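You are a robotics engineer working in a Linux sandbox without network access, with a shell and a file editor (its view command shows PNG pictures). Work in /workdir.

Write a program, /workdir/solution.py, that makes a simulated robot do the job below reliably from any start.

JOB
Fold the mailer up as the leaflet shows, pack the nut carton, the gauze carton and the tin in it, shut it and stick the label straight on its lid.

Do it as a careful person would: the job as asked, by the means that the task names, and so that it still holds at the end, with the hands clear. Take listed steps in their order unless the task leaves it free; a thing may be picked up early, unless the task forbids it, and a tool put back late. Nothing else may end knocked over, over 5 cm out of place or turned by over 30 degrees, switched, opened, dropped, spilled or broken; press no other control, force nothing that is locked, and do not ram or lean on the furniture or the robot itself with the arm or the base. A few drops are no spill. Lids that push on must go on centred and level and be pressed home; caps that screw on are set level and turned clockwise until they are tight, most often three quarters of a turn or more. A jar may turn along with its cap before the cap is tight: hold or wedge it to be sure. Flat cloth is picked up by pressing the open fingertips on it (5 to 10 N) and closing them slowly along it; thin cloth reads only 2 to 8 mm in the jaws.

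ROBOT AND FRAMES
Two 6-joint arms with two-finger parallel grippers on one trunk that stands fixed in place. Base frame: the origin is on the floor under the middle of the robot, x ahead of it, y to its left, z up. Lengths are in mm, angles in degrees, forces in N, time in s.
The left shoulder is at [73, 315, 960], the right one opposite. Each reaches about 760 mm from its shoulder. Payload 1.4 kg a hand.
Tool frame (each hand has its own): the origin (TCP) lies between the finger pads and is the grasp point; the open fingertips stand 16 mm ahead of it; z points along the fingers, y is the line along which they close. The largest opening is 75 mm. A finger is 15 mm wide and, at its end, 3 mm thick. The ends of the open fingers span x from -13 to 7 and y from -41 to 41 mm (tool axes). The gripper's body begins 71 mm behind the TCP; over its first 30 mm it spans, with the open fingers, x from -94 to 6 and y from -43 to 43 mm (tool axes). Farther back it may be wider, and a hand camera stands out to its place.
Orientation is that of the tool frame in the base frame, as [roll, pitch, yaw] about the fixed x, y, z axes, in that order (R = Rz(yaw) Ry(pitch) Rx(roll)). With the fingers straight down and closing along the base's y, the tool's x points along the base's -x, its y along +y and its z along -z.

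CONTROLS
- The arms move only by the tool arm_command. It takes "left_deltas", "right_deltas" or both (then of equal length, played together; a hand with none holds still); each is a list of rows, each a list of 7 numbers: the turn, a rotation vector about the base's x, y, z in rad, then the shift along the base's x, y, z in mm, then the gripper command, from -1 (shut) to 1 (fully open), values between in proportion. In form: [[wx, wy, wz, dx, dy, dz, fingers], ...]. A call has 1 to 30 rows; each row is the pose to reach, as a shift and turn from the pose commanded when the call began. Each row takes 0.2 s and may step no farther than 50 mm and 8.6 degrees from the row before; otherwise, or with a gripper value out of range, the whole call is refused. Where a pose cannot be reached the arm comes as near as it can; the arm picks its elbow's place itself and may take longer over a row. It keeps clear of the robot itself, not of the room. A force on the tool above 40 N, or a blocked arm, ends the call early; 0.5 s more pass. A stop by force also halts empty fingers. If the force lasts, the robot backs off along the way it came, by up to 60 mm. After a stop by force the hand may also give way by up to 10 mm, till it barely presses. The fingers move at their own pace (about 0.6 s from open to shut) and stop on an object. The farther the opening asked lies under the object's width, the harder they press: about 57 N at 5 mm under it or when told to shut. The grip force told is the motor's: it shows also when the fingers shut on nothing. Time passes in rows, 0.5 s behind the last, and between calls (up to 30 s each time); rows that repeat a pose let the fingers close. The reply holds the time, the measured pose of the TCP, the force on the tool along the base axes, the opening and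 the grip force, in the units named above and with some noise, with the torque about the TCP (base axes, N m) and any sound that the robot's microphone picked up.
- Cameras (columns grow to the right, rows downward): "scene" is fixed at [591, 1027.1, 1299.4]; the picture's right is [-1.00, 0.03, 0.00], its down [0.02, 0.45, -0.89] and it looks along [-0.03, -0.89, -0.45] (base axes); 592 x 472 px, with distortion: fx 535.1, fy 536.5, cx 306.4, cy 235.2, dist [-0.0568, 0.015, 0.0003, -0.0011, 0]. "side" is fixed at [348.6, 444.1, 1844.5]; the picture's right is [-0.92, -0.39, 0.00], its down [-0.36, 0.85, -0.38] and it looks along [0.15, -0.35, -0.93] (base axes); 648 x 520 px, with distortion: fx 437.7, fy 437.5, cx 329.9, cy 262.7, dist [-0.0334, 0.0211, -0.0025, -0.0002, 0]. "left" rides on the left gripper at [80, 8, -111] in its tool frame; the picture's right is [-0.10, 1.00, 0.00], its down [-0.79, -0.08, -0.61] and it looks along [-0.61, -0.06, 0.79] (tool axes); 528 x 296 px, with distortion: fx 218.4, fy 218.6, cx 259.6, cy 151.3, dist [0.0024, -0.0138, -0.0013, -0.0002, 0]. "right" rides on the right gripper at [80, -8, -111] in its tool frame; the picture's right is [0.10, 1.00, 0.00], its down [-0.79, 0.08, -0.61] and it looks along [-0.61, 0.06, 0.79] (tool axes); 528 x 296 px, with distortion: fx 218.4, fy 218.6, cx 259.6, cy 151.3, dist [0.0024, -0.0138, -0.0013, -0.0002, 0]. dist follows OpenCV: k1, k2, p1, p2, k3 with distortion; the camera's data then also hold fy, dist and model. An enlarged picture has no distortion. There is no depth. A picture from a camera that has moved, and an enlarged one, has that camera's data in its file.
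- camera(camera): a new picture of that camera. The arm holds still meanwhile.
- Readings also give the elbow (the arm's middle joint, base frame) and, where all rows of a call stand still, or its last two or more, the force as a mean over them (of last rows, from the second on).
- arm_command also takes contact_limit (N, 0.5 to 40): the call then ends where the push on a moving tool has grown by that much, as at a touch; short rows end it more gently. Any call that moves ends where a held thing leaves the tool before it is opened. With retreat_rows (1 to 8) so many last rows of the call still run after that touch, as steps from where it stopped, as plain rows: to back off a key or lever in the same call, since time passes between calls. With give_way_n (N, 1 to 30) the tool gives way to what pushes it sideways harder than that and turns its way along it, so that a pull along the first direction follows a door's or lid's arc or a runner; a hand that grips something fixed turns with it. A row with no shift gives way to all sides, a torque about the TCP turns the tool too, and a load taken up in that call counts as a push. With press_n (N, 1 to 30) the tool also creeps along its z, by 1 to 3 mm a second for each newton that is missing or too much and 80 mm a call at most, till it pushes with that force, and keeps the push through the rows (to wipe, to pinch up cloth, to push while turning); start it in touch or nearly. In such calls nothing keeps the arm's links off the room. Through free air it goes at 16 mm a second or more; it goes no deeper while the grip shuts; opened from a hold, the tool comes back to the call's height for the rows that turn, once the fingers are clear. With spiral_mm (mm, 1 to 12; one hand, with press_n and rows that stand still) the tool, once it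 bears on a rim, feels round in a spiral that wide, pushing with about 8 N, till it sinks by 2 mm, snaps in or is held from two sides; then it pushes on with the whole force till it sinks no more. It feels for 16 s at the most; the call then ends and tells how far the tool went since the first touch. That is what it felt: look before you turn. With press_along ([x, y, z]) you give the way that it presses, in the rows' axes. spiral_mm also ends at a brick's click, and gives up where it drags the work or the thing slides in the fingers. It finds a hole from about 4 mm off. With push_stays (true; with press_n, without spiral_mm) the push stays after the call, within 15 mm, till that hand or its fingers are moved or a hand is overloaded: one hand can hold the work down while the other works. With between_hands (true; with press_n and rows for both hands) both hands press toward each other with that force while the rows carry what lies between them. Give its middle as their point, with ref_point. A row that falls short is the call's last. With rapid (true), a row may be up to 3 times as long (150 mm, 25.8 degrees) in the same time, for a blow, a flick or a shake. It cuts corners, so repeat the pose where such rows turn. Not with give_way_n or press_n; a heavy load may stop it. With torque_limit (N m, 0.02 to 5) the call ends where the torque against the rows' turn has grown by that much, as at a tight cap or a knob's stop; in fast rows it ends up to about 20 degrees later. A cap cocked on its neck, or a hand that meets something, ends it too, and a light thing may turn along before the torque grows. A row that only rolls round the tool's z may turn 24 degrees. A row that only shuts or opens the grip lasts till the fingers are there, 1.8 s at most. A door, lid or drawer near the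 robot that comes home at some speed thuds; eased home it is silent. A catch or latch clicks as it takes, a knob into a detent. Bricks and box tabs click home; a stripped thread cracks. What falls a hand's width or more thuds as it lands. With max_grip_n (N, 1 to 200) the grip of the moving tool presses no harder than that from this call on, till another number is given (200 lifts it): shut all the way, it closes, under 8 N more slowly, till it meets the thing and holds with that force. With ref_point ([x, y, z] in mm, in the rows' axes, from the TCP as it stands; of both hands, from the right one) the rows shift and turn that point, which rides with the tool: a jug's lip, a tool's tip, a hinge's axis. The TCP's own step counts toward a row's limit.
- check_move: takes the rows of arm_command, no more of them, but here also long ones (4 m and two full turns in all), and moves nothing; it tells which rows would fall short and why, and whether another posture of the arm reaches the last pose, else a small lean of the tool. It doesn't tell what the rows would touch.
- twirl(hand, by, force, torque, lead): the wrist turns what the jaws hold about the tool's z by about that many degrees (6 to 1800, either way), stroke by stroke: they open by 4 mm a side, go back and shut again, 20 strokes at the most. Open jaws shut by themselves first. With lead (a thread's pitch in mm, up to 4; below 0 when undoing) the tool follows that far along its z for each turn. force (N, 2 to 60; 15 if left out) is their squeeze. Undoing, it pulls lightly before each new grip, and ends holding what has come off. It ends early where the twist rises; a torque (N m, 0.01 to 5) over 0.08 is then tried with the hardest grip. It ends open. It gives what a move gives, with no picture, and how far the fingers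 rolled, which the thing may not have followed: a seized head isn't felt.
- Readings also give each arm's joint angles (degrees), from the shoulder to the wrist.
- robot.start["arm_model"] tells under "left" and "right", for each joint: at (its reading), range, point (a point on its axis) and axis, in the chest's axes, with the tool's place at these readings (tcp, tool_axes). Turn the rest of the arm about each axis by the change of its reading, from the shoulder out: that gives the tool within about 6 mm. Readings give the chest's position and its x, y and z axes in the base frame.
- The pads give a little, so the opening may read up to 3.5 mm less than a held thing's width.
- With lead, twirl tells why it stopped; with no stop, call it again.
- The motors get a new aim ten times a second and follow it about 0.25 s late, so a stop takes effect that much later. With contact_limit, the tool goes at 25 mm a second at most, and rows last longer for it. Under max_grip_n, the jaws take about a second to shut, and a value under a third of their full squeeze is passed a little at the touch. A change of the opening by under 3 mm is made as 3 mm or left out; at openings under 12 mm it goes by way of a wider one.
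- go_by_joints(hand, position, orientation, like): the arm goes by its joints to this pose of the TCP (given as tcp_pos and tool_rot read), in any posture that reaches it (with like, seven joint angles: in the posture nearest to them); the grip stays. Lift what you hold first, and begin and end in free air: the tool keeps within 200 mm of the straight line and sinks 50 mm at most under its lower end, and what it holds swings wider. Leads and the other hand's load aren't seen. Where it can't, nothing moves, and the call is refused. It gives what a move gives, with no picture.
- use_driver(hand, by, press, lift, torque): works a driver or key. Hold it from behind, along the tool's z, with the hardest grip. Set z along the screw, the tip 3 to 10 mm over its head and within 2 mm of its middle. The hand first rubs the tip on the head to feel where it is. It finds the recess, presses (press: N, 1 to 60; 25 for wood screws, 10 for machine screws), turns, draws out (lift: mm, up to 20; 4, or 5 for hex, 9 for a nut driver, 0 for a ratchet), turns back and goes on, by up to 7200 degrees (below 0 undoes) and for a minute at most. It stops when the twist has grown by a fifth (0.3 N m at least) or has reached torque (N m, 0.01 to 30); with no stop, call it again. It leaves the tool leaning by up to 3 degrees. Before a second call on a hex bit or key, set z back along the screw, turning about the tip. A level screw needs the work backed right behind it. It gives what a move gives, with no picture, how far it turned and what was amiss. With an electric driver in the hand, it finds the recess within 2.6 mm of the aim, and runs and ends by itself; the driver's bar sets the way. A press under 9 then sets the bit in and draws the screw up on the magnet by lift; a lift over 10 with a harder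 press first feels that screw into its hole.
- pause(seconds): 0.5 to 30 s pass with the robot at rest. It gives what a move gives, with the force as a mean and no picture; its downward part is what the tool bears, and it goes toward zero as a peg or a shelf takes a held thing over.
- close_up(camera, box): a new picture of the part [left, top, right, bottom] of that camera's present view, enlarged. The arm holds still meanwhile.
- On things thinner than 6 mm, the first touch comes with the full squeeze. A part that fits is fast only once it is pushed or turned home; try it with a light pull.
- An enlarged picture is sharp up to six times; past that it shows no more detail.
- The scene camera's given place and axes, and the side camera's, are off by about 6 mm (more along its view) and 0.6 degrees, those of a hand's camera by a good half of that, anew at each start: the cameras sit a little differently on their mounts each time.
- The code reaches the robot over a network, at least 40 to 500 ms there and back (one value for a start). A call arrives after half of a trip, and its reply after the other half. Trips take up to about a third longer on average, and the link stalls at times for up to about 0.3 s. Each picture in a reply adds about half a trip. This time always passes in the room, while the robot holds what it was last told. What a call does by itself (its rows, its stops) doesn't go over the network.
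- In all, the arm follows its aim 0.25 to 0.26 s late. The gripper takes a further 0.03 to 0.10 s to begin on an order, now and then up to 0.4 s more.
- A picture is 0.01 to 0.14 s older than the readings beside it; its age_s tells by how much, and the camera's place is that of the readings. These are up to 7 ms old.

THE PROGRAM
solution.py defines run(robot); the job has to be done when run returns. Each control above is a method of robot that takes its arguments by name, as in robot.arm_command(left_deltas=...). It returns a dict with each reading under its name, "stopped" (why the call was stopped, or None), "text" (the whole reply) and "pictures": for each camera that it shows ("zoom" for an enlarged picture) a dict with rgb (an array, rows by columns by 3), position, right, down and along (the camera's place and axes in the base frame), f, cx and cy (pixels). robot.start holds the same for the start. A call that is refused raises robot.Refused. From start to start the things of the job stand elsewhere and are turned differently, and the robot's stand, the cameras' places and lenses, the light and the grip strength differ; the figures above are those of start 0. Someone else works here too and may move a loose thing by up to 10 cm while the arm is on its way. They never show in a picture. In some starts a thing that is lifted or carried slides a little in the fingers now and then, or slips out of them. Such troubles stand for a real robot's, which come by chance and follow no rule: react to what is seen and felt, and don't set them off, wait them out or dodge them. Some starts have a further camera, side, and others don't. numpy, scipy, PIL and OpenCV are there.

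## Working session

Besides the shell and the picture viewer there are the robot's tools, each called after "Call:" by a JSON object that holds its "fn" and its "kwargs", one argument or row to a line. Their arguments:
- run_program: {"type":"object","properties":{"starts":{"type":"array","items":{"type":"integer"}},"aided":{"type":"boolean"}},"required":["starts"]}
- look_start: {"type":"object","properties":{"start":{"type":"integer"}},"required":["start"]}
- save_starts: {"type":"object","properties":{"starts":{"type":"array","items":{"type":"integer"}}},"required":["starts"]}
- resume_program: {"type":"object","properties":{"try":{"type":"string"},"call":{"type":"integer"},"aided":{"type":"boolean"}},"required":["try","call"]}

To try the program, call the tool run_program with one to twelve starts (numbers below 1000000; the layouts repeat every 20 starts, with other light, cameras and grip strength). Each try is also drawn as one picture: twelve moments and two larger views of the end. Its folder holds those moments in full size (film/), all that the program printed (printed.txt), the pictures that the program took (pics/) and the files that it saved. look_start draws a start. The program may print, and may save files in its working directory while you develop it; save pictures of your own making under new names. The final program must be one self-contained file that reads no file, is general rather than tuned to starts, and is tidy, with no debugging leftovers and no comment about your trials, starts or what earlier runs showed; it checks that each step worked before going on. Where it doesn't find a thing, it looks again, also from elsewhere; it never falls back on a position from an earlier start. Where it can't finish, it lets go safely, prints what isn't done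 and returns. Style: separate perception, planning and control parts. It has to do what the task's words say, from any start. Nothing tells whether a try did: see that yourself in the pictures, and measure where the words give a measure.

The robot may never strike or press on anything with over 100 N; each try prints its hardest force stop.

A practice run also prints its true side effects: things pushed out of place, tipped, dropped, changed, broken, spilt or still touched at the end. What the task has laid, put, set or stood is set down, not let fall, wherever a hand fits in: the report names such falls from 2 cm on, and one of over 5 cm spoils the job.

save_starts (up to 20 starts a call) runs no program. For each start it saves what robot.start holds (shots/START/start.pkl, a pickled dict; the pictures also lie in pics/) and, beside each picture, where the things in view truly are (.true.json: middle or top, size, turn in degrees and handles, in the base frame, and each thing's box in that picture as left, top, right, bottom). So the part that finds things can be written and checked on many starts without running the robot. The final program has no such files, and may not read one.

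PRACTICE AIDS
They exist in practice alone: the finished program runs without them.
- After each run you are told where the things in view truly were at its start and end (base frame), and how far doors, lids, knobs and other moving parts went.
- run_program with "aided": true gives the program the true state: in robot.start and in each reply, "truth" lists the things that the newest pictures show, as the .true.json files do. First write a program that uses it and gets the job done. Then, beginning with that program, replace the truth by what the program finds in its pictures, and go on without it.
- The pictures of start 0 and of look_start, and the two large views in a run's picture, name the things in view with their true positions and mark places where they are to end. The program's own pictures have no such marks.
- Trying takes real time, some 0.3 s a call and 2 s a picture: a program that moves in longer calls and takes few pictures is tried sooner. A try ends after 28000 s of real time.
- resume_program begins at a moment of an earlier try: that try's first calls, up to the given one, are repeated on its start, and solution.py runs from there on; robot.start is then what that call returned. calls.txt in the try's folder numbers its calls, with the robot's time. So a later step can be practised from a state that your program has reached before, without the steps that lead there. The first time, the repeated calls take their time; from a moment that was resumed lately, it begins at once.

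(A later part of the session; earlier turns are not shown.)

```bash
cd /workdir; cat runs/079_start21/log.txt | grep -v 'why\|gap \|near\|^front\|^back\|^wing\|^lower\|^lid' | cut -c1-170
```

```text
== survey 0s cpu 1s
off [ 1.7 -0.5] -0.3 sd [1.2 1.6 0.2] edge 254.0 leaflet 834.0
== centre_blank 140s cpu 19s
look1 fit 0.62 1s [390.  -6. -89.] | [-0. -0.] 0
== raise_long_walls 182s cpu 20s
pry l[-16.9 16.3 76.6] e[-17.9 -47.1 4. ] F[-4. -5. -0.] M[-2. 1. 2.] -2 0
pry l[-30.4 -22.8 73.9] e[-4.4 -8. 6.7] F[-5. -10. 1.] M[-3. 10. 26.] -3 27 F=8 B=27 oR=2 oL=2
look2 fit 0.63 3s [395.  -3. -92.] tilt=9 B=9 | [ 0. -1.] 0
grip 2.7 l[-40.4 -24.2 137.8] e[1.1 3.7 3. ] F[3. 2. -0.] M[-1. 25. 48.] -1 58 B=58 F=4
look3 fit 0.62 2s [378.  -4. -95.] tilt=24 F=56 B=24 | [ 0. -0.] 0
peak l[-29. -15.1 28.6] e[4.1 6. 1.2] F[-2. -8. 9.] M[-0. -2. 1.] 0 0 F=146 feL=-25 feR=-25
look4 fit 0.58 3s [379.  -4. -95.] F=86 feL=-11 feR=-11 | [ 1. -0.] 0
peak l[-38.5 -110.3 109.2] e[-1.5 -5.3 -0.6] F[-1. -2. 2.] M[0. -3. 2.] 0 0 beR=-5
look5 fit 0.57 4s [378.  -4. -95.] tilt=0 B=79 beR=-2 | [-1. -0.] 0
== build_left_side 718s cpu 44s
grip 2.4 r[41.6 -57.2 39.3] e[-0. 0.9 -0.3] F[-2. 3. -0.] M[-1. -3. 2.] 1 0 B=79 beR=-1 lid=1
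look6 fit 0.55 1s [375.  -3. -95.] | [-1. -1.] 0
peak l[-59.5 -33.4 29.4] e[-0.3 -0.2 2.4] F[-0. -3. 0.] M[-0. 2. 1.] -1 0 feL=163
look7 fit 0.55 1s [376.  -4. -95.] feL=98 | [-1. -0.] 0
look8 fit 0.57 1s [376.  -3. -95.] | [-1. -1.] 0
grip 2.4 r[60.9 84.1 151.1] e[-0.1 -0.5 -0.1] F[0. 4. 0.] M[-1. -1. 1.] 0 0 F=87
look9 fit 0.61 1s [376.  -3. -95.] B=87 | [-1.  0.] 0
peak l[-57. 37.3 31.3] e[0.7 1.6 2.9] F[-2. -2. 3.] M[-0. -1. 2.] 1 0
look10 fit 0.61 1s [376.  -4. -95.] beL=96 | [-1. -0.] 0
lifted r[97.3 57.8 182.1] e[-2.5 0.2 3.4] F[-1. 4. 0.] M[7. -0. 39.] -0 12 B=82 oR=2 tR=2
under l[-193.2 -17. 55.6] e[0.7 -0.3 1. ] F[-2. -0. -2.] M[7. -1. 39.] -0 12 oL=2 beL=91
look11 fit 0.59 1s [366.  -9. -96.] B=81 lid=7 tuck=4 oL=46 | [-1. -0.] 0
roll l[-146.3 -13.2 107.3] e[-3.1 -3.3 -3.1] F[-1. -0. -2.] M[-2. -0. 2.] 1 0 iL=2 tL=2 oL=67
roll l[-97.4 -11.3 109.7] e[-2.4 4.6 1.7] F[-0. 3. 1.] M[-2. -0. 1.] 1 0 iL=13 tL=18 oL=91 beL=92
roll l[-97.7 -7.8 64.5] e[-1.7 2.5 3.8] F[0. 1. 3.] M[-2. -0. 1.] 1 0 tL=76 iL=16
roll l[-76.3 -10.4 37.1] e[-0.5 0.8 2.3] F[1. -0. 3.] M[-2. -0. 1.] 1 0 feL=91 iL=60 oL=88 tL=83 beL=89
roll l[-76.8 -7.7 22.9] e[-8. -2.3 -1.2] F[2. -0. 2.] M[-3. 1. 1.] 1 0 iL=74 tL=82
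   ! stopped in row 12 (left hand): the held thing left the tool
pinch 9.2 l[-86.2 -5.9 34.1] e[1.4 -4.1 -4.4] F[-2. -2. -4.] M[-3. 1. 7.] 1 5 iL=110 oL=90 feL=90 tL=70
press 9.5 l[-86.4 -10.5 22.9] e[1.6 0.5 6.8] F[-1. 1. 8.] M[-3. -0. 1.] 1 0 iL=106 tL=74
   ! heard: click, click
pressing l[-82.2 -3.9 71.3] e[0.2 3.9 2.7] F[-1. -1. 18.] M[-3. 1. 1.] 1 0 tL=82 iL=98 beL=91 lid=6
look12 fit 0.62 1s [367.  -7. -95.] B=87 lid=3 oL=90 tL=89 iL=97 | [-1. -0.] 0 ERR tL=89/83
look13 fit 0.61 1s [367.  -6. -95.] feL=89 beL=90 tL=91 iL=89 | [-1. -1.] 0 ERR tL=91/83
== build_right_side 1313s cpu 56s
grip 2.4 l[-42.1 -57.1 36.6] e[0.5 2.1 2.5] F[1. 2. -0.] M[-1. -5. 2.] 1 0 F=89 B=88 lid=1
look14 fit 0.57 0s [363.  -5. -94.] | [-1.  0.] 0 ERR iL=88/96 ERR tL=90/83
   moved mailer [362.0, -5.0, 742.0] [381.0, 105.0, 742.0] -94.0 -91.0
look15 fit 0.59 0s [382. 103. -91.] tL=96 iL=83 | [-1. -2.] 0 ERR iL=83/96 ERR tL=96/83
peak r[54.1 31.4 30. ] e[0. -1.2 1.4] F[3. -2. 1.] M[-1. -0. 2.] 0 0 beR=152
look16 fit 0.58 1s [383. 102. -91.] beR=89 | [-1. -1.] 0 ERR iL=83/96 ERR tL=96/83
peak r[64.3 -26. 30.5] e[-0.2 -0.4 1.4] F[3. -2. 1.] M[-3. 1. 2.] 1 0 feR=154
look17 fit 0.58 1s [385. 103. -91.] feR=94 | [-1. -1.] 1 ERR iL=82/96 ERR tL=96/83
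lifted l[-58.2 -51.2 45.9] e[2.5 2.2 4.3] F[1. -3. 4.] M[-9. -1. 23.] -0 14 feR=92
under r[187.4 -16.3 57.8] e[0.3 -0.8 0.6] F[0. 0. -3.] M[-9. -1. 24.] -0 15 oR=2
look18 fit 0.57 1s [383. 105. -92.] oR=45 | [-1. -2.] 0 ERR iL=84/96 ERR tL=95/83
roll r[144.8 -15.2 105. ] e[5.2 -2.3 -1.5] F[4. -3. -0.] M[-1. -1. 2.] -0 0 iR=2 tR=2 oR=68
roll r[93.6 -10.4 109.3] e[6.1 2.6 1.5] F[4. 0. 1.] M[-1. -1. 2.] -0 0 iR=13 tR=23 oR=90
roll r[98.4 -7. 64.7] e[1. 0.9 3. ] F[-2. 1. 3.] M[-1. 0. 1.] -0 0 tR=82 oR=88 beR=89
roll r[76.4 -8.2 39.3] e[0.4 -1.8 -0.5] F[3. -3. 2.] M[-1. 0. 2.] -0 0 iR=41 tR=98 feR=89
roll r[75.8 -6.9 27.5] e[9. -3.4 -5.7] F[-2. -0. 4.] M[1. -1. 2.] -0 0 iR=55
pinch 9.9 r[86. -6. 30.3] e[-1.2 -4.3 -0.6] F[0. -0. -4.] M[1. 0. 3.] -0 1 iR=110 oR=90 tR=69
   ! stopped in row 5 (right hand): the held thing left the tool
press 8.5 r[87.6 -10. 27.6] e[-2.8 -0.3 2.1] F[-3. 4. 4.] M[1. -2. 2.] -0 0 tR=71
   FAILED no clear pose for the right hand
look19 fit 0.54 3s [382. 102. -93.] beL=103 oR=89 tR=85 iR=94 | [-0. -1.] 0 ERR iL=83/96 ERR tL=95/83 ERR beL=103/90 ERR feR=96/90
   moved mailer [381.0, 104.0, 742.0] [392.0, 23.0, 742.0] -92.0 -87.0
look20 fit 0.59 2s [392.  22. -88.] feL=84 beL=98 tL=91 iL=88 feR=90 tR=81 | [-1. -1.] 0 ERR tR=81/70 ERR tL=91/83 ERR feL=84/90 ERR iR=97/109
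== pack_items 1880s cpu 70s
   shows gauze carton False 0.03
   located gauze carton [-3.7 -2.1  0. ] 0
   seen [-0.  1.  0.] 0.43
grip 51.3 l[-322.2 148.7 11.3] e[1.2 2.2 2.2] F[0. -0. 2.] M[-2. -0. 1.] 1 0
grip 51.3 l[22.1 8.9 92.9] e[0.9 4.1 3.6] F[0. -0. 1.] M[-2. -0. 1.] 1 0
set 51.3 l[27.6 18.2 6. ] e[-0.6 -0.2 0.5] F[-3. -2. 1.] M[-2. -0. 1.] 1 0
look21 fit 0.57 7s [391.  19. -86.] | [-1. -1.] 0 ERR tL=90/83 ERR feL=82/90 ERR iL=90/96 ERR beL=98/90
   shows gauze carton (array([26.5, 29.5]), -2) 0.67
   shows tin False 0.0
   located tin [-1.5 -3.9  0. ] 16
   seen [ 0.5 -2.5  0. ] 0.66
grip 47.3 l[-344.5 101. 11. ] e[0.5 1.5 2.5] F[-1. 1. 2.] M[-2. -0. 1.] 0 0
grip 47.3 l[23.5 -19.3 93. ] e[1.5 2.3 3.5] F[4. 2. -1.] M[-2. -0. 1.] 0 0
set 47.3 l[27.8 -12.2 5.4] e[1.2 0.2 1.1] F[-3. -3. 0.] M[-2. -2. 1.] 0 0
look22 fit 0.56 3s [389.  17. -86.] | [-1. -2.] 0 ERR tL=90/83 ERR feL=82/90 ERR iL=90/96 ERR beL=97/90 ERR tR=78/69
   shows tin False 0.01
grip 2.4 l[-42.5 -52.9 40.7] e[0.9 -0.5 -2.4] F[2. 2. -0.] M[-3. -2. 2.] 1 0
look23 fit 0.57 3s [389. -26. -87.] beL=102 | [-2. -1.] 0 ERR tL=90/83 ERR tR=76/70 ERR feL=85/90 ERR iL=90/96
   located tin [ -4.1  -6.9 -10. ] 13
   FAILED no clear pose for the left hand
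look24 fit 0.57 8s [389. -26. -87.] | [-2. -1.] 0 ERR tL=89/83 ERR tR=76/70 ERR feL=85/90 ERR iL=90/96
   shows tin False 0.02
   located tin [ -2.2  -6.  -10. ] 13
   FAILED no clear pose for the left hand
look25 fit 0.57 7s [389. -27. -87.] | [-1. -1.] 0 ERR tL=88/83 ERR tR=75/70 ERR iL=91/96
   shows tin False 0.03
   located tin [  4.3  -5.5 -10. ] 13
   seen False 0.0
   FAILED the tin has been moved
look26 fit 0.57 8s [389. -26. -87.] | [-1. -1.] 0 ERR tL=89/83 ERR tR=75/70 ERR feL=85/90 ERR iL=91/96
   shows tin False 0.03
   located tin [  5.2  -4.8 -10. ] 13
   seen False 0.0
   moved tin [373.0, -56.0, 751.0] [372.0, -48.0, 751.0] 78.0 79.0
grip 46.9 r[22.1 -5.1 3.8] e[1.7 0.2 -0.3] F[-1. -1. 4.] M[1. -1. 1.] 1 0 iR=108
grip 46.9 r[23.9 -17.1 97. ] e[1.1 0.1 -0.5] F[1. -1. -2.] M[1. -1. 1.] 1 0
   moved gauze carton [420.0, -52.0, 751.0] [414.0, -53.0, 751.0] 94.0 93.0
set 46.6 r[25.8 -10.8 9.2] e[3.2 -1.2 -2.7] F[1. -3. 2.] M[0. -6. 1.] -0 0
   moved tin [365.0, -50.0, 767.0] [365.0, -55.0, 767.0] 96.0 97.0
look27 fit 0.57 8s [383. -29. -87.] | [-1. -1.] 0 ERR tL=88/83 ERR tR=75/70 ERR feL=85/90 ERR iR=102/108
   shows tin (array([ 29.5, -14.5]), 0) 0.27
   shows nut carton False 0.0
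   located nut carton [1.  2.8 0. ] 0
   seen [ 4.  -2.5  0. ] 0.57
grip 41.1 l[-337.9 242. 16.5] e[-1.3 -2.5 -3. ] F[-0. 1. 2.] M[-2. -0. 1.] 0 0
grip 41.1 l[-32.1 -5.5 91.6] e[4.1 2.5 4.9] F[3. 3. -1.] M[-2. -0. 1.] 0 0
set 41.5 l[-29. -5.5 10.4] e[-3. 2.5 -3.9] F[4. 0. 0.] M[-2. -0. 1.] 0 0
look28 fit 0.55 8s [383. -28. -88.] beL=112 | [-1. -1.] 0 ERR tL=88/83 ERR tR=75/70 ERR iL=90/96
   shows nut carton (array([-29.5,   0. ]), -3) 0.19
   things [('gau', [27.0, 31.0, 11.0], 0), ('tin', [27.0, -18.0, 27.0], 5), ('nut', [-30.0, -0.0, 11.0], 90), ('lab', [298.0, 90.0, 75.0], 16)]
== fold_wings 2538s cpu 138s
grip 2.4 l[-40.5 -48.2 41. ] e[-0.9 -3. -3.3] F[1. 2. -1.] M[-1. 2. 3.] 1 2 F=91
look29 fit 0.57 3s [386.  17. -87.] F=91 feL=81 beL=101 | [-0. -2.] 0 ERR tR=76/70 ERR tL=88/83 ERR feL=81/90 ERR iR=100/107
grip 2.4 l[-40.2 -52.9 38.8] e[-1.1 -0.6 -1. ] F[1. 2. -1.] M[-2. -2. 2.] 0 0
look30 fit 0.52 2s [385.  18. -87.] feL=85 | [-1. -0.] 0 ERR feL=85/90 ERR iL=90/96 ERR tL=89/83 ERR beL=100/90 ERR iR=102/107
peak r[40.3 31.1 133.1] e[-1. -2.5 -3.8] F[-0. 3. -1.] M[-1. -1. 1.] -0 0
look31 fit 0.50 6s [385.  19. -87.] wR=86 | [-0.  0.] 0 ERR iL=89/96 ERR tL=89/83 ERR beL=101/90 ERR iR=101/105
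   moved gauze carton [415.0, -7.0, 752.0] [415.0, 4.0, 752.0] 93.0 93.0
   moved tin [367.0, -14.0, 767.0] [365.0, 5.0, 767.0] 98.0 93.0
look32 fit 0.53 10s [385.  18. -87.] tR=67 iR=79 | [-1. -0.] 0 ERR tL=89/83 ERR iL=90/96 ERR beL=100/90
grip 2.4 r[40.4 -54.7 37.8] e[1.1 0.1 0.4] F[1. -3. 1.] M[-1. -2. 1.] 1 0 iR=82 tR=66 oR=88 wR=87
look33 fit 0.55 2s [383.  16. -86.] feL=82 tL=85 | [-0. -3.] 0 ERR beR=84/89 ERR feL=82/90 ERR iL=90/96
peak l[-39.6 32. 133.4] e[0.3 -2.9 -3. ] F[0. 3. -1.] M[-2. -1. 1.] 0 0
look34 fit 0.55 3s [383.  15. -86.] lid=-7 tL=89 wL=89 wR=89 | [-1. -2.] 0 ERR beR=84/89 ERR feL=82/90 ERR iL=90/96
look35 fit 0.53 9s [382.  14. -87.] feR=93 | [-1. -2.] 0 ERR tuck=5/1 ERR tL=90/83 ERR lid=-7/-1 ERR feL=82/90 ERR iL=89/96
== shut_lid 3067s cpu 177s
grip 2.4 l[25.3 60. 200.3] e[-0.5 0.4 -0.4] F[-4. -5. -1.] M[-2. -1. 2.] 1 0 tR=98 oR=89 iR=60
look36 fit 0.43 7s [379.  13. -85.] lid=14 tuck=49 feR=98 beR=87 tR=34 iR=19 | [-1. -2.] 0 ERR tR=34/98 ERR iR=19/60 ERR feR=98/89
peak l[15.5 -32. 89.2] e[-0.6 -4.3 -0.4] F[-0. 0. 4.] M[-2. -0. 1.] 0 0
look37 fit 0.46 7s [380.  12. -85.] lid=49 oR=88 tR=45 iR=45 | [-1. -2.] 0 ERR tR=45/98 ERR wR=90/97 ERR iR=45/59 ERR feR=100/89
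dipped l[15.6 -40.4 65. ] e[2.6 -1.8 -7.4] F[1. -3. 7.] M[-3. 2. 1.] -2 0 wR=96 tuck=115 lid=45 B=86
   moved nut carton [379.0, 47.0, 751.0] [383.0, 46.0, 751.0] 4.0 6.0
   moved gauze carton [413.0, 3.0, 751.0] [419.0, 2.0, 751.0] 94.0 95.0
   moved tin [364.0, 2.0, 767.0] [369.0, -1.0, 767.0] 93.0 95.0
pressed r[52.7 2. 103.9] e[2.3 -11.9 -15.3] F[2. 4. 8.] M[-1. 8. 1.] 0 0 tuck=111 F=83 wR=109 tR=74 lid=70 iR=77
down r[54.6 -11.1 77.4] e[0.4 -1. 0.2] F[0. 1. 1.] M[-2. 8. 1.] 0 0 tR=79 wR=100 iR=90 lid=89 tuck=90 F=88 B=89
look38 fit 0.52 6s [390.  12. -85.] lid=90 tuck=84 tL=78 feR=104 oR=92 | [-0. -3.] 0 ERR tL=78/83 ERR tR=45/79 ERR feL=82/90 ERR feR=104/89 ERR iL=87/97 ERR wR=90/100
== stick_label 3468s cpu 200s
   shows label False 0.24
   located label [-0.6  0.4  0. ] 0
   label [1.  7.5] -1.0 0.28
look39 fit 0.53 4s [390.  11. -85.] lid=94 tL=85 tR=81 iR=62 | [ 0. -3.] 0 ERR feL=82/90 ERR feR=103/89 ERR iL=86/97 ERR wR=90/105 ERR iR=62/87
   shows label (array([ 16.5, -12.5]), 1) 0.42
pressing l[14.5 -21.9 70.2] e[0.5 -0.1 0.8] F[-1. 0. 11.] M[-3. -2. 1.] -0 0 lid=92 tuck=88 wR=105 iR=87 B=91
pressing l[13.2 32.6 70.9] e[1.8 1.4 0.1] F[-1. -2. 10.] M[-3. -2. 1.] -0 0 tR=78
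pressing l[13.9 6.8 70.9] e[1.1 -0.8 0.1] F[1. 1. 12.] M[-3. -2. 1.] -0 0
look40 fit 0.52 7s [390.  11. -85.] feL=76 | [ 1. -3.] 0 ERR feL=76/90 ERR feR=102/89 ERR wL=93/89 ERR iL=84/97 ERR wR=90/106 ERR iR=61/87
   shows label (array([ 16., -13.]), 1) 0.56
   things [('gau', [11.0, 30.0, 11.0], 1), ('tin', [10.0, -21.0, 27.0], 0), ('nut', [-36.0, -2.0, 11.0], -89), ('lab', [15.0, -14.0, 72.0], 1)]
```

```bash
cd /workdir && cat > lg.sh <<'E'
#!/bin/bash
# lg.sh run_start [from-pattern] [to-pattern]
sed -n "/${2:-.}/,/${3:-ZZZZ}/p" /workdir/runs/$1*/log.txt | grep -v 'why\|gap \|near\|^front\|^back\|^wing\|^lower\|^lid' | sed -E 's/ ERR (t|i|fe|be)[LR]=[0-9]+\/(8[0-9]|9[0-9])//g' | cut -c1-170
E
chmod +x lg.sh; ./lg.sh 079_start22 build_left; ./lg.sh 079_start28 '^lifted'; grep -h -A1 why runs/079_start21/log.txt | head -4
```

```text
== build_left_side 775s cpu 42s
grip 2.4 r[41.9 -58.9 38.5] e[-0.3 1.9 1.1] F[-3. 2. -0.] M[-6. 7. 2.] 1 0 B=79 beR=-1 lid=4
look9 fit 0.57 1s [370.  56. -95.] F=90 | [-1.  2.] 0
peak l[-63.1 -34.6 32.9] e[0.8 1.9 0.1] F[-0. 4. -2.] M[-4. 12. 1.] -0 0
look10 fit 0.57 1s [371.  55. -95.] feL=99 | [-1.  2.] 0
look11 fit 0.58 1s [371.  55. -95.] F=87 | [-1.  2.] 1
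grip 2.4 r[61.3 78.3 148.9] e[-0.7 0.8 2.8] F[-1. 5. -0.] M[-5. 10. 2.] 0 0 F=86
look12 fit 0.59 1s [369.  54. -95.] B=88 | [-1.  2.] 0
peak l[-54.8 35.4 31.3] e[2.2 1.6 3.9] F[-2. 0. 2.] M[-5. 12. 2.] -0 0 beL=145 feL=99
look13 fit 0.60 1s [370.  54. -95.] beL=91 | [-1.  2.] 0
lifted r[95.5 54.8 184. ] e[-2.1 -0.7 1.7] F[-1. 2. -0.] M[33. 14. 10.] 0 8 B=80 F=85 beL=86
under l[-194.3 -18.7 57.5] e[2. 1.1 -0.3] F[-0. -1. -2.] M[32. 13. 10.] 0 8
look14 fit 0.48 3s [367.  52. -96.] B=80 lid=9 tuck=12 beL=85 oL=-0 wL=-7 wR=-6 | [-1.  2.] 1 ERR wR=-6/1 ERR tuck=12/-0 ERR lid=9/29 ERR B=80/67 ERR wL=-7/0
lifted r[93.6 56.5 181.6] e[-2.6 0.7 4.8] F[-2. 4. -1.] M[4. 1. 29.] 1 9 lid=14 B=78 oR=2 tR=2
under l[-194.5 -17.8 55.5] e[2.1 -0.1 0.1] F[-0. -1. -3.] M[5. 3. 29.] 1 9 tL=2 oL=4
look15 fit -0.02 41s [367.  52. -96.] oL=48 | [69. 10.] 1 ERR wR=-6/1 ERR tuck=12/3 ERR lid=9/60 ERR B=80/68 ERR wL=-7/-1
look16 fit -0.04 92s [367.  52. -96.] oL=48 | [69. 10.] 1 ERR wR=-6/1 ERR tuck=12/3 ERR lid=9/60 ERR B=80/68 ERR wL=-7/-1
EXC Failed('the mailer cannot be made out') build_left_side:2448 lock_side:2434 until:2301 look:1920
lifted r[97.2 57.7 180.9] e[-2.5 0.4 4.8] F[-1. 4. -0.] M[8. 6. 38.] -0 12 B=82 oR=2 tR=2
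under l[-193.3 -15.3 58.7] e[1. -2. -1.5] F[-0. -0. -2.] M[7. 5. 39.] -0 12 oL=3 beL=94
look14 fit 0.57 1s [362.  -2. -92.] B=79 lid=10 oL=45 | [1. 0.] 0
roll l[-145.4 -13.2 108.7] e[-4.2 -4.1 -4.9] F[-1. 0. -2.] M[-1. 6. 2.] -0 0 iL=2 tL=2 oL=67
roll l[-97.2 -11.2 110.5] e[-2.6 3.6 0.1] F[-1. 4. 0.] M[-1. 6. 1.] -0 0 iL=13 tL=18 oL=91 feL=99
roll l[-96.7 -7.8 64.3] e[-2.7 1.9 2.9] F[-0. -0. 4.] M[-2. 6. 1.] -0 0 tL=69 iL=23 feL=94
roll l[-77.2 -11.3 37.7] e[0.5 1.3 1.2] F[1. -0. 3.] M[-2. 6. 1.] -0 0 iL=69 feL=92 oL=88 tL=76 beL=89 B=80
roll l[-77.5 -8.1 24. ] e[-7.3 -2.2 -2.2] F[2. 0. 3.] M[-4. 6. 1.] -0 0 iL=83 tL=73
pinch 9.3 l[-89.2 -9.8 28.7] e[4.4 -0.5 1. ] F[-1. 0. -6.] M[-6. 5. 4.] 1 2 iL=111 feL=90 tL=69 lid=10
   ! stopped in row 5 (left hand): the held thing left the tool
press 9.3 l[-87.9 -13.6 26.9] e[3.1 3.3 2.9] F[-1. 1. -0.] M[-6. 4. 4.] 1 2 iL=114 oL=90 tL=66
pressing l[-75.2 -3.2 73.5] e[-6.8 3.2 0.5] F[1. -1. 12.] M[-6. 4. 1.] 1 0 iL=73 tL=43 beL=108 oL=58 lid=8
pressing l[-78.5 -5.5 72.3] e[-3.5 5.5 1.7] F[-1. -3. 18.] M[-7. 4. 1.] 1 0 feL=93 oL=55
look15 fit 0.58 2s [360.   3. -91.] feL=-18 oL=52 tL=45 iL=62 | [ 0. -0.] 0
roll l[-60.2 -10.9 73.7] e[2.1 0.9 1.2] F[-4. -3. 4.] M[-1. 6. 2.] -0 0 oL=65 beL=120 lid=4
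roll l[-75.2 0.3 73.5] e[-22.1 -3. -23.3] F[2. -5. 11.] M[-2. 8. 1.] -0 0 iL=75 beL=94 oL=56
roll l[-70. 30.1 70.1] e[-29.6 -37.6 -39.6] F[0. -3. 13.] M[-3. 14. 1.] -1 0 beL=128 tL=41 lid=1 feL=102 oL=68 B=86
roll l[-61.4 28.7 71.2] e[-19.9 -39. -37.7] F[-1. -3. 13.] M[-3. 14. 1.] -1 0 iL=73 beL=124 tL=43 feL=99
roll l[-60.3 29.5 70.6] e[-24.5 -39.8 -48.9] F[-1. -9. 25.] M[-3. 14. 2.] -1 0 iL=71 tL=44 oL=66
pinch 8.4 l[-66.4 29.8 71.3] e[-18.4 -40.1 -41.6] F[-2. -1. 6.] M[-3. 14. 1.] -1 0 iL=69 tL=46 beL=137 oL=70 feL=94 lid=-2 B=89
press 8.4 l[-67.3 25.5 64.2] e[-17.5 -35.9 -34.4] F[-3. -3. 23.] M[-3. 14. 1.] -1 0 beL=140
pressing l[-82.3 -5.7 72.4] e[0.3 5.7 1.6] F[-0. -3. 14.] M[-3. 14. 1.] -0 0 iL=74 feL=91 tL=44 oL=52 beL=94 lid=2
pressing l[-83.5 -8.1 71.4] e[1.5 8.1 2.6] F[-2. -1. 19.] M[-3. 14. 1.] -0 0 feL=93 oL=50
look16 fit 0.59 2s [369.   6. -91.] B=84 feL=-11 oL=51 tL=45 iL=62 | [1. 1.] -1
roll l[-63.2 -10.4 74.3] e[4.9 0.4 0.7] F[-4. -3. 5.] M[-0. 5. 1.] 0 0 feL=102 oL=60 beL=106
roll l[-81.5 2.9 73. ] e[-17.9 -9.3 -14.8] F[4. 1. 5.] M[-1. 6. 1.] 0 0 iL=77 feL=84 beL=94 tL=41 oL=55
roll l[-77. 22.8 70.7] e[-22.6 -30.4 -40.3] F[-2. -10. 23.] M[-1. 26. 1.] -1 0 feL=94 beL=99 oL=57 lid=7
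roll l[-73.2 31. 70.1] e[-8.2 -41.2 -36.7] F[0. 0. 14.] M[-1. 26. 1.] -1 0 iL=73 tL=44 B=86
roll l[-66. 43.6 71.3] e[-18.8 -53.8 -49.9] F[0. -0. 14.] M[-1. 26. 1.] -1 0
pinch 8.1 l[-60.7 33.3 74.1] e[-24.1 -43.5 -44.7] F[-1. 0. 5.] M[-1. 26. 1.] -1 0
press 8.1 l[-59. 31.4 69.6] e[-25.8 -41.6 -40.3] F[-2. -0. 19.] M[-1. 26. 1.] -1 0 iL=82 beL=106 tL=35 feL=104 oL=58
pressing l[-85.1 -6.8 71.3] e[3.1 6.8 2.7] F[-2. -1. 16.] M[-1. 25. 1.] -1 0 iL=75 feL=95 tL=45 oL=49 beL=94 lid=5
pressing l[-84.8 -9.5 70.8] e[2.8 9.5 3.2] F[-3. -2. 19.] M[-1. 25. 1.] -1 0
look17 fit 0.15 38s [369.   6. -91.] oL=90 tL=90 iL=90 | [-19.   1.] 0
look18 fit 0.18 73s [369.   6. -91.] oL=90 tL=90 iL=90 | [-19.   1.] -1
EXC Failed('the mailer cannot be made out') build_left_side:2448 lock_side:2435 until:2301 look:1920
  why right z [-0.2  0.5 -0.9] x [-0.1 -0.9 -0.5] [joint,self,room,arms] [60. 21. -5. 21.] at [0 0 1 0] of 3 q [ 47.2  26.3 102.5  23.9 106.2  47.7]
     gap 0 {'tuck': (8, -5)}
  why right z [-0.   0.5 -0.9] x [-0.  -0.9 -0.5] [joint,self,room,arms] [48. 21. -5. 10.] at [0 0 1 0] of 3 q [ 50.   32.5  91.3  36.6 113.1  47.7]
     gap 0 {'tuck': (7, -5)}
```

```bash
cd /workdir && ./lg.sh 079_start26 '^lifted' | grep -v '^roll\|^peak'; ./lg.sh 079_start23 '^pinch'| grep -v '^roll\|^peak'
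```

```text
lifted r[97. 58.9 181. ] e[-2.4 -0.5 4.8] F[-2. -5. -0.] M[10. 13. 38.] -1 12 B=82 oR=2 tR=2
under l[-193.2 -16.6 57.1] e[1. -1. 0.1] F[-0. -1. -2.] M[10. 13. 39.] -1 13 oL=3 beL=92
look12 fit 0.60 1s [373. -62. -95.] B=83 lid=6 oL=47 | [ 0. -1.] 0
   ! stopped in row 12 (left hand): the held thing left the tool
pinch 8.3 l[-88.1 -8.5 30.2] e[3.3 -1.7 -0.5] F[0. -0. -5.] M[-2. 11. 4.] 1 2 iL=110 tL=70 B=86
press 8.3 l[-86.6 -12.3 25.5] e[1.8 2.1 4.2] F[2. 4. 3.] M[-1. 8. 3.] -0 1
pressing l[-83. -4.1 72.6] e[1. 4.1 1.4] F[0. -0. 11.] M[-1. 9. 2.] -0 0
pressing l[-84. -6.4 71.3] e[2. 6.4 2.7] F[-0. -1. 16.] M[-1. 9. 2.] -0 0 iL=108
look13 fit 0.61 1s [371. -59. -94.] oL=90 tL=82 iL=95 | [ 0. -1.] 1 ERR tL=82/70
look14 fit 0.58 1s [371. -58. -94.] lid=1 feL=91 | [-0. -0.] 0 ERR tL=84/70 ERR iL=94/108
== build_right_side 1369s cpu 62s
grip 2.3 l[-43.4 -59.1 39.4] e[1.6 1.8 0. ] F[1. 2. -0.] M[2. 8. 2.] 0 0 lid=1
look15 fit 0.57 1s [370. -60. -94.] F=89 B=82 | [ 0. -1.] 0 ERR iL=92/108 ERR tL=85/70
   moved mailer [381.0, -63.0, 742.0] [395.0, 33.0, 742.0] -94.0 -93.0
look16 fit 0.57 1s [383.  35. -92.] | [-1. -2.] 0 ERR iL=91/108 ERR tL=86/70
look17 fit 0.56 2s [384.  36. -92.] oL=85 tL=61 iL=71 beR=86 | [-0. -1.] 0 ERR iL=71/77 ERR tL=61/55
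look18 fit 0.56 1s [385.  37. -91.] tL=64 feR=93 | [-1. -1.] 0 ERR iL=69/77 ERR tL=64/55
lifted l[-57.3 -51.4 52.4] e[2.3 -2.9 -1.7] F[0. 2. -1.] M[-3. 14. 26.] -1 15 F=86 iL=70 feR=93
under r[188.6 -13.6 56.7] e[0. -3.8 -1.9] F[0. 0. -3.] M[-2. 14. 27.] -1 15
look19 fit 0.57 1s [389.  36. -92.] iL=63 oR=48 | [-1. -1.] 0 ERR iL=63/70 ERR tL=61/55
   ! stopped in row 12 (right hand): the held thing left the tool
pinch 9.1 r[87.5 -9.4 28.1] e[-2.7 -0.3 1.2] F[-0. -1. -7.] M[6. 9. 4.] -1 2 iR=112 feR=90 tR=68 oL=85
press 9.1 r[86.9 -15.5 22.8] e[-2.1 5.8 6.5] F[-3. 3. 2.] M[5. 6. 2.] -2 1
pressing r[79.4 -1.1 75.2] e[2.6 1.1 -1.2] F[1. -3. 14.] M[5. 6. 2.] -2 0 iR=73 tR=43 beR=88 oR=52
pressing r[79.5 -2.3 74. ] e[2.5 2.3 -0. ] F[-0. -1. 17.] M[5. 6. 2.] -2 0 beR=92
look20 fit 0.55 1s [384.  34. -94.] oR=51 tR=43 iR=66 | [-1. -1.] 0 ERR iL=62/70 ERR tL=63/55
pinch 8.6 r[50.8 23.7 69.8] e[34. -33.7 -40.5] F[-1. 1. 2.] M[2. 11. 2.] -0 0
press 8.3 r[43.8 20.4 63.5] e[41. -30.4 -34.2] F[-2. 0. 15.] M[2. 11. 2.] -0 0 iR=79 tR=34 beR=129 oR=82 B=89
pressing r[82.8 -3.8 73.9] e[-0.8 3.8 0.1] F[-1. -2. 16.] M[2. 11. 2.] -0 0 iR=74 tR=43 beR=87 oR=50
pressing r[84.2 -3.4 73.2] e[-2.2 3.4 0.8] F[0. -1. 17.] M[2. 12. 2.] -0 0
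look21 fit 0.54 2s [384.  34. -94.] oR=50 tR=45 iR=63 | [-1. -1.] 0 ERR iL=61/70 ERR tL=63/55
pinch 9.6 r[56.2 24.4 71.2] e[28.6 -34.4 -41.9] F[0. 2. 3.] M[2. 12. 2.] -0 0 beR=108
press 9.4 r[55.1 21.9 67.3] e[29.7 -31.9 -37.9] F[1. -1. 20.] M[2. 12. 2.] -0 0 iR=80 beR=111 tR=36 oR=67 feR=93
pressing r[84.9 -4.2 72.5] e[-2.9 4.2 1.5] F[0. -0. 13.] M[2. 12. 2.] -0 0 iR=75 tR=44 beR=85 oR=48
pressing r[81.9 -5.2 71.5] e[0.1 5.2 2.5] F[0. -2. 17.] M[1. 13. 2.] -0 0 beR=87
look22 fit 0.54 2s [385.  35. -93.] B=86 feR=101 beR=104 oR=51 tR=40 iR=68 | [-0. -1.] 0 ERR iL=60/69 ERR tL=64/54
EXC Failed('the side wall does not lock') build_right_side:2460 lock_side:2435 until:2286
pinch 9.2 l[-87.8 -8.4 29.6] e[3. -1.6 -0.3] F[0. 0. -5.] M[-3. -2. 4.] 1 2 iL=110 tL=70
press 9.2 l[-85.7 -12.1 27.7] e[0.9 2. 1.7] F[-1. 1. 0.] M[-1. -5. 4.] 1 2
pressing l[-84.5 -4.2 73.3] e[2.5 4.2 0.7] F[-2. -2. 17.] M[-1. -4. 2.] 1 0
pressing l[-84.6 -5.5 73. ] e[2.6 5.5 1. ] F[-2. -1. 18.] M[-1. -4. 2.] 1 0 iL=108
look20 fit 0.61 1s [359. -41. -90.] oL=90 tL=84 iL=102 | [ 0. -0.] 0 ERR tL=84/70
look21 fit 0.58 1s [359. -41. -91.] lid=1 feL=91 beL=90 iL=94 | [ 0. -0.] 0 ERR tL=84/70 ERR iL=94/108
== build_right_side 1595s cpu 98s
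grip 2.6 l[-40.7 -56.3 40.8] e[-1.1 -1. -1.8] F[2. 2. -0.] M[0. -2. 2.] 1 0 lid=1
look22 fit 0.54 1s [359. -41. -90.] | [ 0. -0.] 0 ERR iL=92/108 ERR tL=85/70
   moved mailer [357.0, -41.0, 742.0] [384.0, 62.0, 742.0] -90.0 -91.0
look23 fit 0.55 0s [386.  61. -91.] | [ 0. -1.] 0 ERR iL=91/108 ERR tL=86/70
look24 fit 0.53 3s [386.  61. -91.] beL=83 oL=86 tL=63 iL=69 beR=90 | [ 0. -1.] 0 ERR tL=63/54
look25 fit 0.54 1s [390.  63. -90.] iL=63 feR=91 | [ 0. -1.] 0 ERR iL=63/73 ERR tL=63/54
lifted l[-55.4 -55.3 53.6] e[0.7 -3. -2.3] F[2. 3. -1.] M[-5. -4. 26.] -1 15 F=86 iL=66 oL=84 feR=90
under r[187.7 -15. 61.7] e[-0.4 -1.7 -1.6] F[0. 1. -2.] M[-5. -4. 26.] -1 16 oR=3 beL=88
look26 fit 0.55 2s [391.  61. -92.] iL=60 oR=49 | [-0. -1.] 0 ERR iL=60/65 ERR tL=63/53
   ! stopped in row 12 (right hand): the held thing left the tool
pinch 9.2 r[84. -6.7 32.3] e[0.8 -3.5 -2.5] F[1. -1. -5.] M[-0. -2. 2.] -0 0 iR=116 oR=90 tR=64
press 9.2 r[83.7 -10.4 27.9] e[1.1 0.2 1.9] F[-3. 3. 2.] M[-0. -2. 1.] -0 0
pressing r[81.3 -1.2 74.5] e[0.7 1.2 -0.5] F[1. -1. 13.] M[-0. -2. 1.] -0 0 iR=75 tR=41 oR=53
pressing r[79.5 -2.3 73.3] e[2.5 2.3 0.7] F[-0. -2. 16.] M[-0. -2. 1.] -0 0 beR=97 oR=54
look27 fit 0.53 3s [391.  61. -92.] beR=95 oR=52 tR=53 iR=55 | [ 0. -2.] 0 ERR iL=57/65 ERR tL=65/53 ERR iR=55/69
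pinch 9.2 r[68.7 25.4 71.6] e[16.1 -35.6 -41.9] F[1. 0. 5.] M[1. -0. 1.] 1 0 iR=72 beR=87 oR=72 feR=106
press 9.2 r[70.4 24.8 69.1] e[14.4 -35.1 -39.4] F[3. -1. 22.] M[1. -0. 1.] 1 0 tR=42 oR=74 feR=110
pressing r[85.5 -4.4 72.9] e[-3.5 4.4 1.1] F[1. -3. 13.] M[1. -0. 1.] 1 0 iR=76 feR=90 oR=49 beR=85
pressing r[83.7 -4.9 72.1] e[-1.7 4.9 1.9] F[2. -1. 16.] M[1. -0. 1.] 1 0 beR=92
look28 fit 0.53 3s [393.  60. -91.] B=85 oL=78 oR=51 tR=52 iR=56 | [-0. -1.] 0 ERR iL=59/67 ERR tL=64/52
pinch 8.9 r[63.4 22.7 70.3] e[21.4 -33.1 -40.5] F[2. -0. 2.] M[-0. -2. 1.] 0 0 iR=76 oR=77 feR=104
press 8.9 r[63.9 22.1 68.2] e[20.9 -32.5 -38.4] F[1. -1. 20.] M[-0. -2. 1.] 0 0 oR=79 feR=107
pressing r[83.3 -2.8 72.8] e[-1.3 2.8 1.2] F[1. -0. 10.] M[-0. -2. 1.] 0 0 tR=42 feR=88 beR=87 oR=51
pressing r[83.5 -3.6 71.7] e[-1.5 3.6 2.3] F[1. -1. 16.] M[-0. -2. 1.] 0 0 feR=89 beR=89
look29 fit 0.53 3s [393.  59. -91.] feR=90 beR=88 oR=52 tR=53 iR=55 | [-0. -1.] 0 ERR iL=61/68 ERR tL=65/52
EXC Failed('the side wall does not lock') build_right_side:2460 lock_side:2435 until:2286
```

```bash
cd /workdir && python3 - <<'E'
from lib import *
def tab(o,t,i):
    a=np.radians(np.cumsum([o,t,i]));L=vec(70.9,6.9,69.7);return round(88.3+L@np.cos(a),1),round(1.5+L@np.sin(a),1)
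for r in 20,21,23,26:
    last={}
    for d in load(f'runs/079_start{r}/views.pkl'):
        f=d['fresh']
        for s in 'LR':
            k=[f.get(n+s) for n in('outer','top','inner')]
            if None not in k and sum(k)>200 and np.abs(np.subtract(k,last.get(s,0))).max()>.25: print(r,d['tag'],s,k,tab(*k),f.get('front'),f.get('back'));last[s]=k
E
./lg.sh 079_start20 '^pinch' | grep 'pinch\|press\|heard\|roll'; head -30 runs/079_start26/calls.txt | tail -5 | cut -c1-200
```

```text
20 look19 L [89.7, 80.2, 99.1] (np.float64(80.7), np.float64(3.9)) 88.6 87.8
20 look25 R [89.6, 84.4, 95.0] (np.float64(80.7), np.float64(3.4)) None None
20 look29 L [89.7, 79.5, 99.8] (np.float64(80.7), np.float64(4.0)) None None
20 look44 R [90.4, 85.0, 94.4] (np.float64(80.7), np.float64(3.3)) 89.4 90.9
20 peer R [89.6, 85.0, 94.4] (np.float64(80.7), np.float64(3.4)) 89.5 90.7
21 look14 L [89.6, 83.2, 96.2] (np.float64(80.7), np.float64(3.6)) 88.9 87.9
21 look20 R [89.9, 69.5, 108.6] (np.float64(79.5), np.float64(5.2)) None None
21 peer R [89.8, 69.5, 108.2] (np.float64(79.1), np.float64(5.2)) None None
21 peer R [89.8, 69.5, 107.8] (np.float64(78.6), np.float64(5.2)) None None
21 look29 R [89.8, 69.5, 107.3] (np.float64(78.0), np.float64(5.3)) None None
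21 look30 L [89.6, 82.9, 96.4] (np.float64(80.6), np.float64(3.6)) 88.4 89.5
21 look33 R [87.5, 65.8, 81.4] (np.float64(45.0), np.float64(18.5)) 88.1 89.2
21 look34 R [87.4, 65.8, 81.0] (np.float64(44.6), np.float64(18.9)) 87.4 89.3
21 look36 R [89.1, 97.8, 60.1] (np.float64(55.3), np.float64(7.4)) 88.0 90.2
21 look37 R [89.1, 97.6, 59.3] (np.float64(54.2), np.float64(7.9)) 88.1 90.5
21 peer R [89.1, 79.3, 89.6] (np.float64(68.2), np.float64(5.6)) 87.7 None
21 look39 L [89.7, 82.7, 96.7] (np.float64(80.7), np.float64(3.6)) None None
21 look39 R [89.0, 78.0, 86.8] (np.float64(63.4), np.float64(7.0)) None None
21 look40 R [88.9, 77.6, 86.7] (np.float64(62.8), np.float64(7.3)) None None
23 look21 L [89.8, 69.5, 108.4] (np.float64(79.3), np.float64(5.2)) None None
23 look22 L [89.8, 69.5, 108.1] (np.float64(78.9), np.float64(5.2)) 88.4 81.6
23 look23 L [89.8, 69.5, 107.8] (np.float64(78.6), np.float64(5.2)) 88.2 81.6
23 look24 L [85.6, 53.7, 72.8] (np.float64(29.5), np.float64(39.7)) 88.0 79.3
23 look26 L [83.3, 53.0, 65.3] (np.float64(26.8), np.float64(51.0)) 86.0 79.1
26 look15 L [89.8, 69.5, 107.9] (np.float64(78.7), np.float64(5.2)) 88.3 81.6
26 look16 L [89.8, 69.5, 107.6] (np.float64(78.3), np.float64(5.2)) 88.7 81.6
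26 look17 L [86.6, 55.1, 77.4] (np.float64(33.0), np.float64(32.6)) 88.3 79.7
26 look18 L [86.6, 55.4, 77.2] (np.float64(33.1), np.float64(32.5)) 88.2 79.7
26 look19 L [85.1, 54.6, 69.7] (np.float64(28.4), np.float64(42.4)) 85.8 79.7
26 look20 L [84.9, 54.9, 69.6] (np.float64(28.6), np.float64(42.4)) 86.1 80.5
26 look21 L [84.8, 55.2, 69.5] (np.float64(28.8), np.float64(42.2)) 86.1 81.4
26 look22 L [82.2, 54.5, 69.3] (np.float64(30.3), np.float64(45.9)) 86.0 85.9
pinch 9.4 l[-86.7 -4.6 33.9] e[1.9 -5.7 -4.1] F[-1. -0. -4.] M[-1. 4. 8.] 0 7 iL=109 feL=90 tL=71
press 8.5 l[-86.2 -20.4 17.3] e[1.4 10.2 12.4] F[1. 2. 4.] M[-2. 3. 1.] 0 0
pressing l[-82.8 -6. 71.6] e[0.8 6. 2.4] F[-0. -2. 14.] M[-2. 3. 1.] 0 0 tL=80 iL=99
   ! heard: click, click
roll r[144.5 -15.3 102.8] e[4.8 -2.2 1. ] F[3. -3. 0.] M[1. 4. 2.] -0 0 iR=2 tR=2 oR=68
roll r[91.4 -11.8 108.2] e[8.3 4.1 2.7] F[5. -1. 2.] M[1. 4. 1.] -0 0 iR=14 tR=25 oR=90
roll r[98.3 -9.2 62.5] e[1. 3.1 5.2] F[0. 1. 4.] M[1. 4. 2.] -0 0 tR=85 iR=12 oR=88 beR=89
roll r[76.8 -9.1 37.6] e[-0. -0.9 1.2] F[-1. 0. 3.] M[1. 4. 2.] -0 0 feR=90 iR=46 tR=98
roll r[75.6 -7.1 23.3] e[9.2 -3.1 -2. ] F[-2. -0. 3.] M[2. 3. 2.] -0 0 iR=58
pinch 8.5 r[86.4 -7.7 27.3] e[-1.6 -2.5 2. ] F[-1. 1. -8.] M[4. 3. 2.] -1 0 iR=104 oR=90 tR=76
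press 8.5 r[87.4 -11. 25.2] e[-2.6 0.9 4.2] F[-0. 2. -2.] M[5. 3. 2.] -1 0
   ! heard: click, click
pressing r[84. -5. 71.5] e[-2. 5. 2.5] F[0. -1. 13.] M[5. 3. 1.] -1 0 tR=84 iR=96
26 52.5 s camera
27 56.7 s arm_command
28 57.1 s camera
29 64.2 s arm_command
30 64.6 s close_up
```

```bash
cd /workdir
cat > /tmp/mklook.py <<'E'
# python3 - run step look  -> writes runs/run/ck_lookN_t.pkl from the step checkpoint + tracked look
from lib import *
import sys,glob
run,step,n,t=sys.argv[1:5]
c=pickle.load(open(glob.glob(f'runs/{run}/ck_{step}_*')[0],'rb'))
d=[d for d in load(f'runs/{run}/views.pkl') if d['tag']=='look'+n][0];w,vs=reload(d);print(track_mailer(w,vs,d['former']))
c['world'].update(x=w.x,cov=w.cov);c['extra']['job'].update(former=w.folds)
for h,p in vs[0].postures.items(): c['rig']['heading'][h]=p.heading;c['rig']['goal'][h]=w.tool(p);c['rig']['gap'][h]=0;c['rig']['aimed'][h]=link_frames(h,p.q)[6]
c['rig']['adrift']={vs[0].camera};c['extra']['job']['holding']={OTHER[vs[0].camera]}
pickle.dump(c,open(f'runs/{run}/ck_look{n}_{t}.pkl','wb'))
E
ls runs/079_start26/ck* runs/079_start28/ck*; awk '$2>400 && $2<720 && $4!="arm_command"' runs/079_start26/calls.txt | awk '{printf "%s:%s:%s ",$1,$2,substr($4,1,2)}'; echo; awk '$2>480 && $2<760 && $4!="arm_command"' runs/079_start28/calls.txt | awk '{printf "%s:%s:%s ",$1,$2,substr($4,1,2)}'
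```

```text
runs/079_start26/ck_build_left_side_513.5.pkl
runs/079_start26/ck_build_right_side_801.2.pkl
runs/079_start26/ck_centre_blank_118.5.pkl
runs/079_start26/ck_raise_long_walls_179.7.pkl
runs/079_start28/ck_build_left_side_531.0.pkl
runs/079_start28/ck_centre_blank_106.1.pkl
runs/079_start28/ck_raise_long_walls_217.4.pkl
144:415.9:cl 145:416.4:cl 146:417.0:cl 147:417.5:cl 150:429.8:ca 163:481.6:pa 169:505.6:cl 170:506.2:cl 171:506.8:cl 172:507.4:cl 173:513.5:pa 176:521.2:ca 185:538.5:cl 186:539.1:cl 187:539.6:cl 193:567.0:pa 196:575.2:cl 197:575.8:cl 198:576.3:cl 204:589.6:cl 205:590.2:cl 206:590.7:cl 207:591.2:cl 210:601.4:ca 216:616.3:cl 217:616.9:cl 218:617.4:cl 224:652.0:pa 227:662.1:cl 228:662.7:cl 229:663.2:cl 242:701.1:pa 245:710.4:cl 246:711.0:cl 247:711.5:cl 
192:501.2:pa 198:525.0:cl 199:525.2:cl 200:525.5:cl 201:525.7:cl 202:531.0:pa 205:538.1:ca 213:552.2:cl 214:552.5:cl 215:552.7:cl 221:578.7:pa 224:586.5:cl 225:586.7:cl 226:587.0:cl 232:598.6:cl 233:598.9:cl 234:599.1:cl 235:599.4:cl 238:609.2:ca 243:621.6:cl 244:621.8:cl 245:622.1:cl 251:651.0:pa 254:661.0:cl 255:661.3:cl 256:661.6:cl 269:697.8:pa 272:706.1:cl 273:706.3:cl 274:706.6:cl 
```

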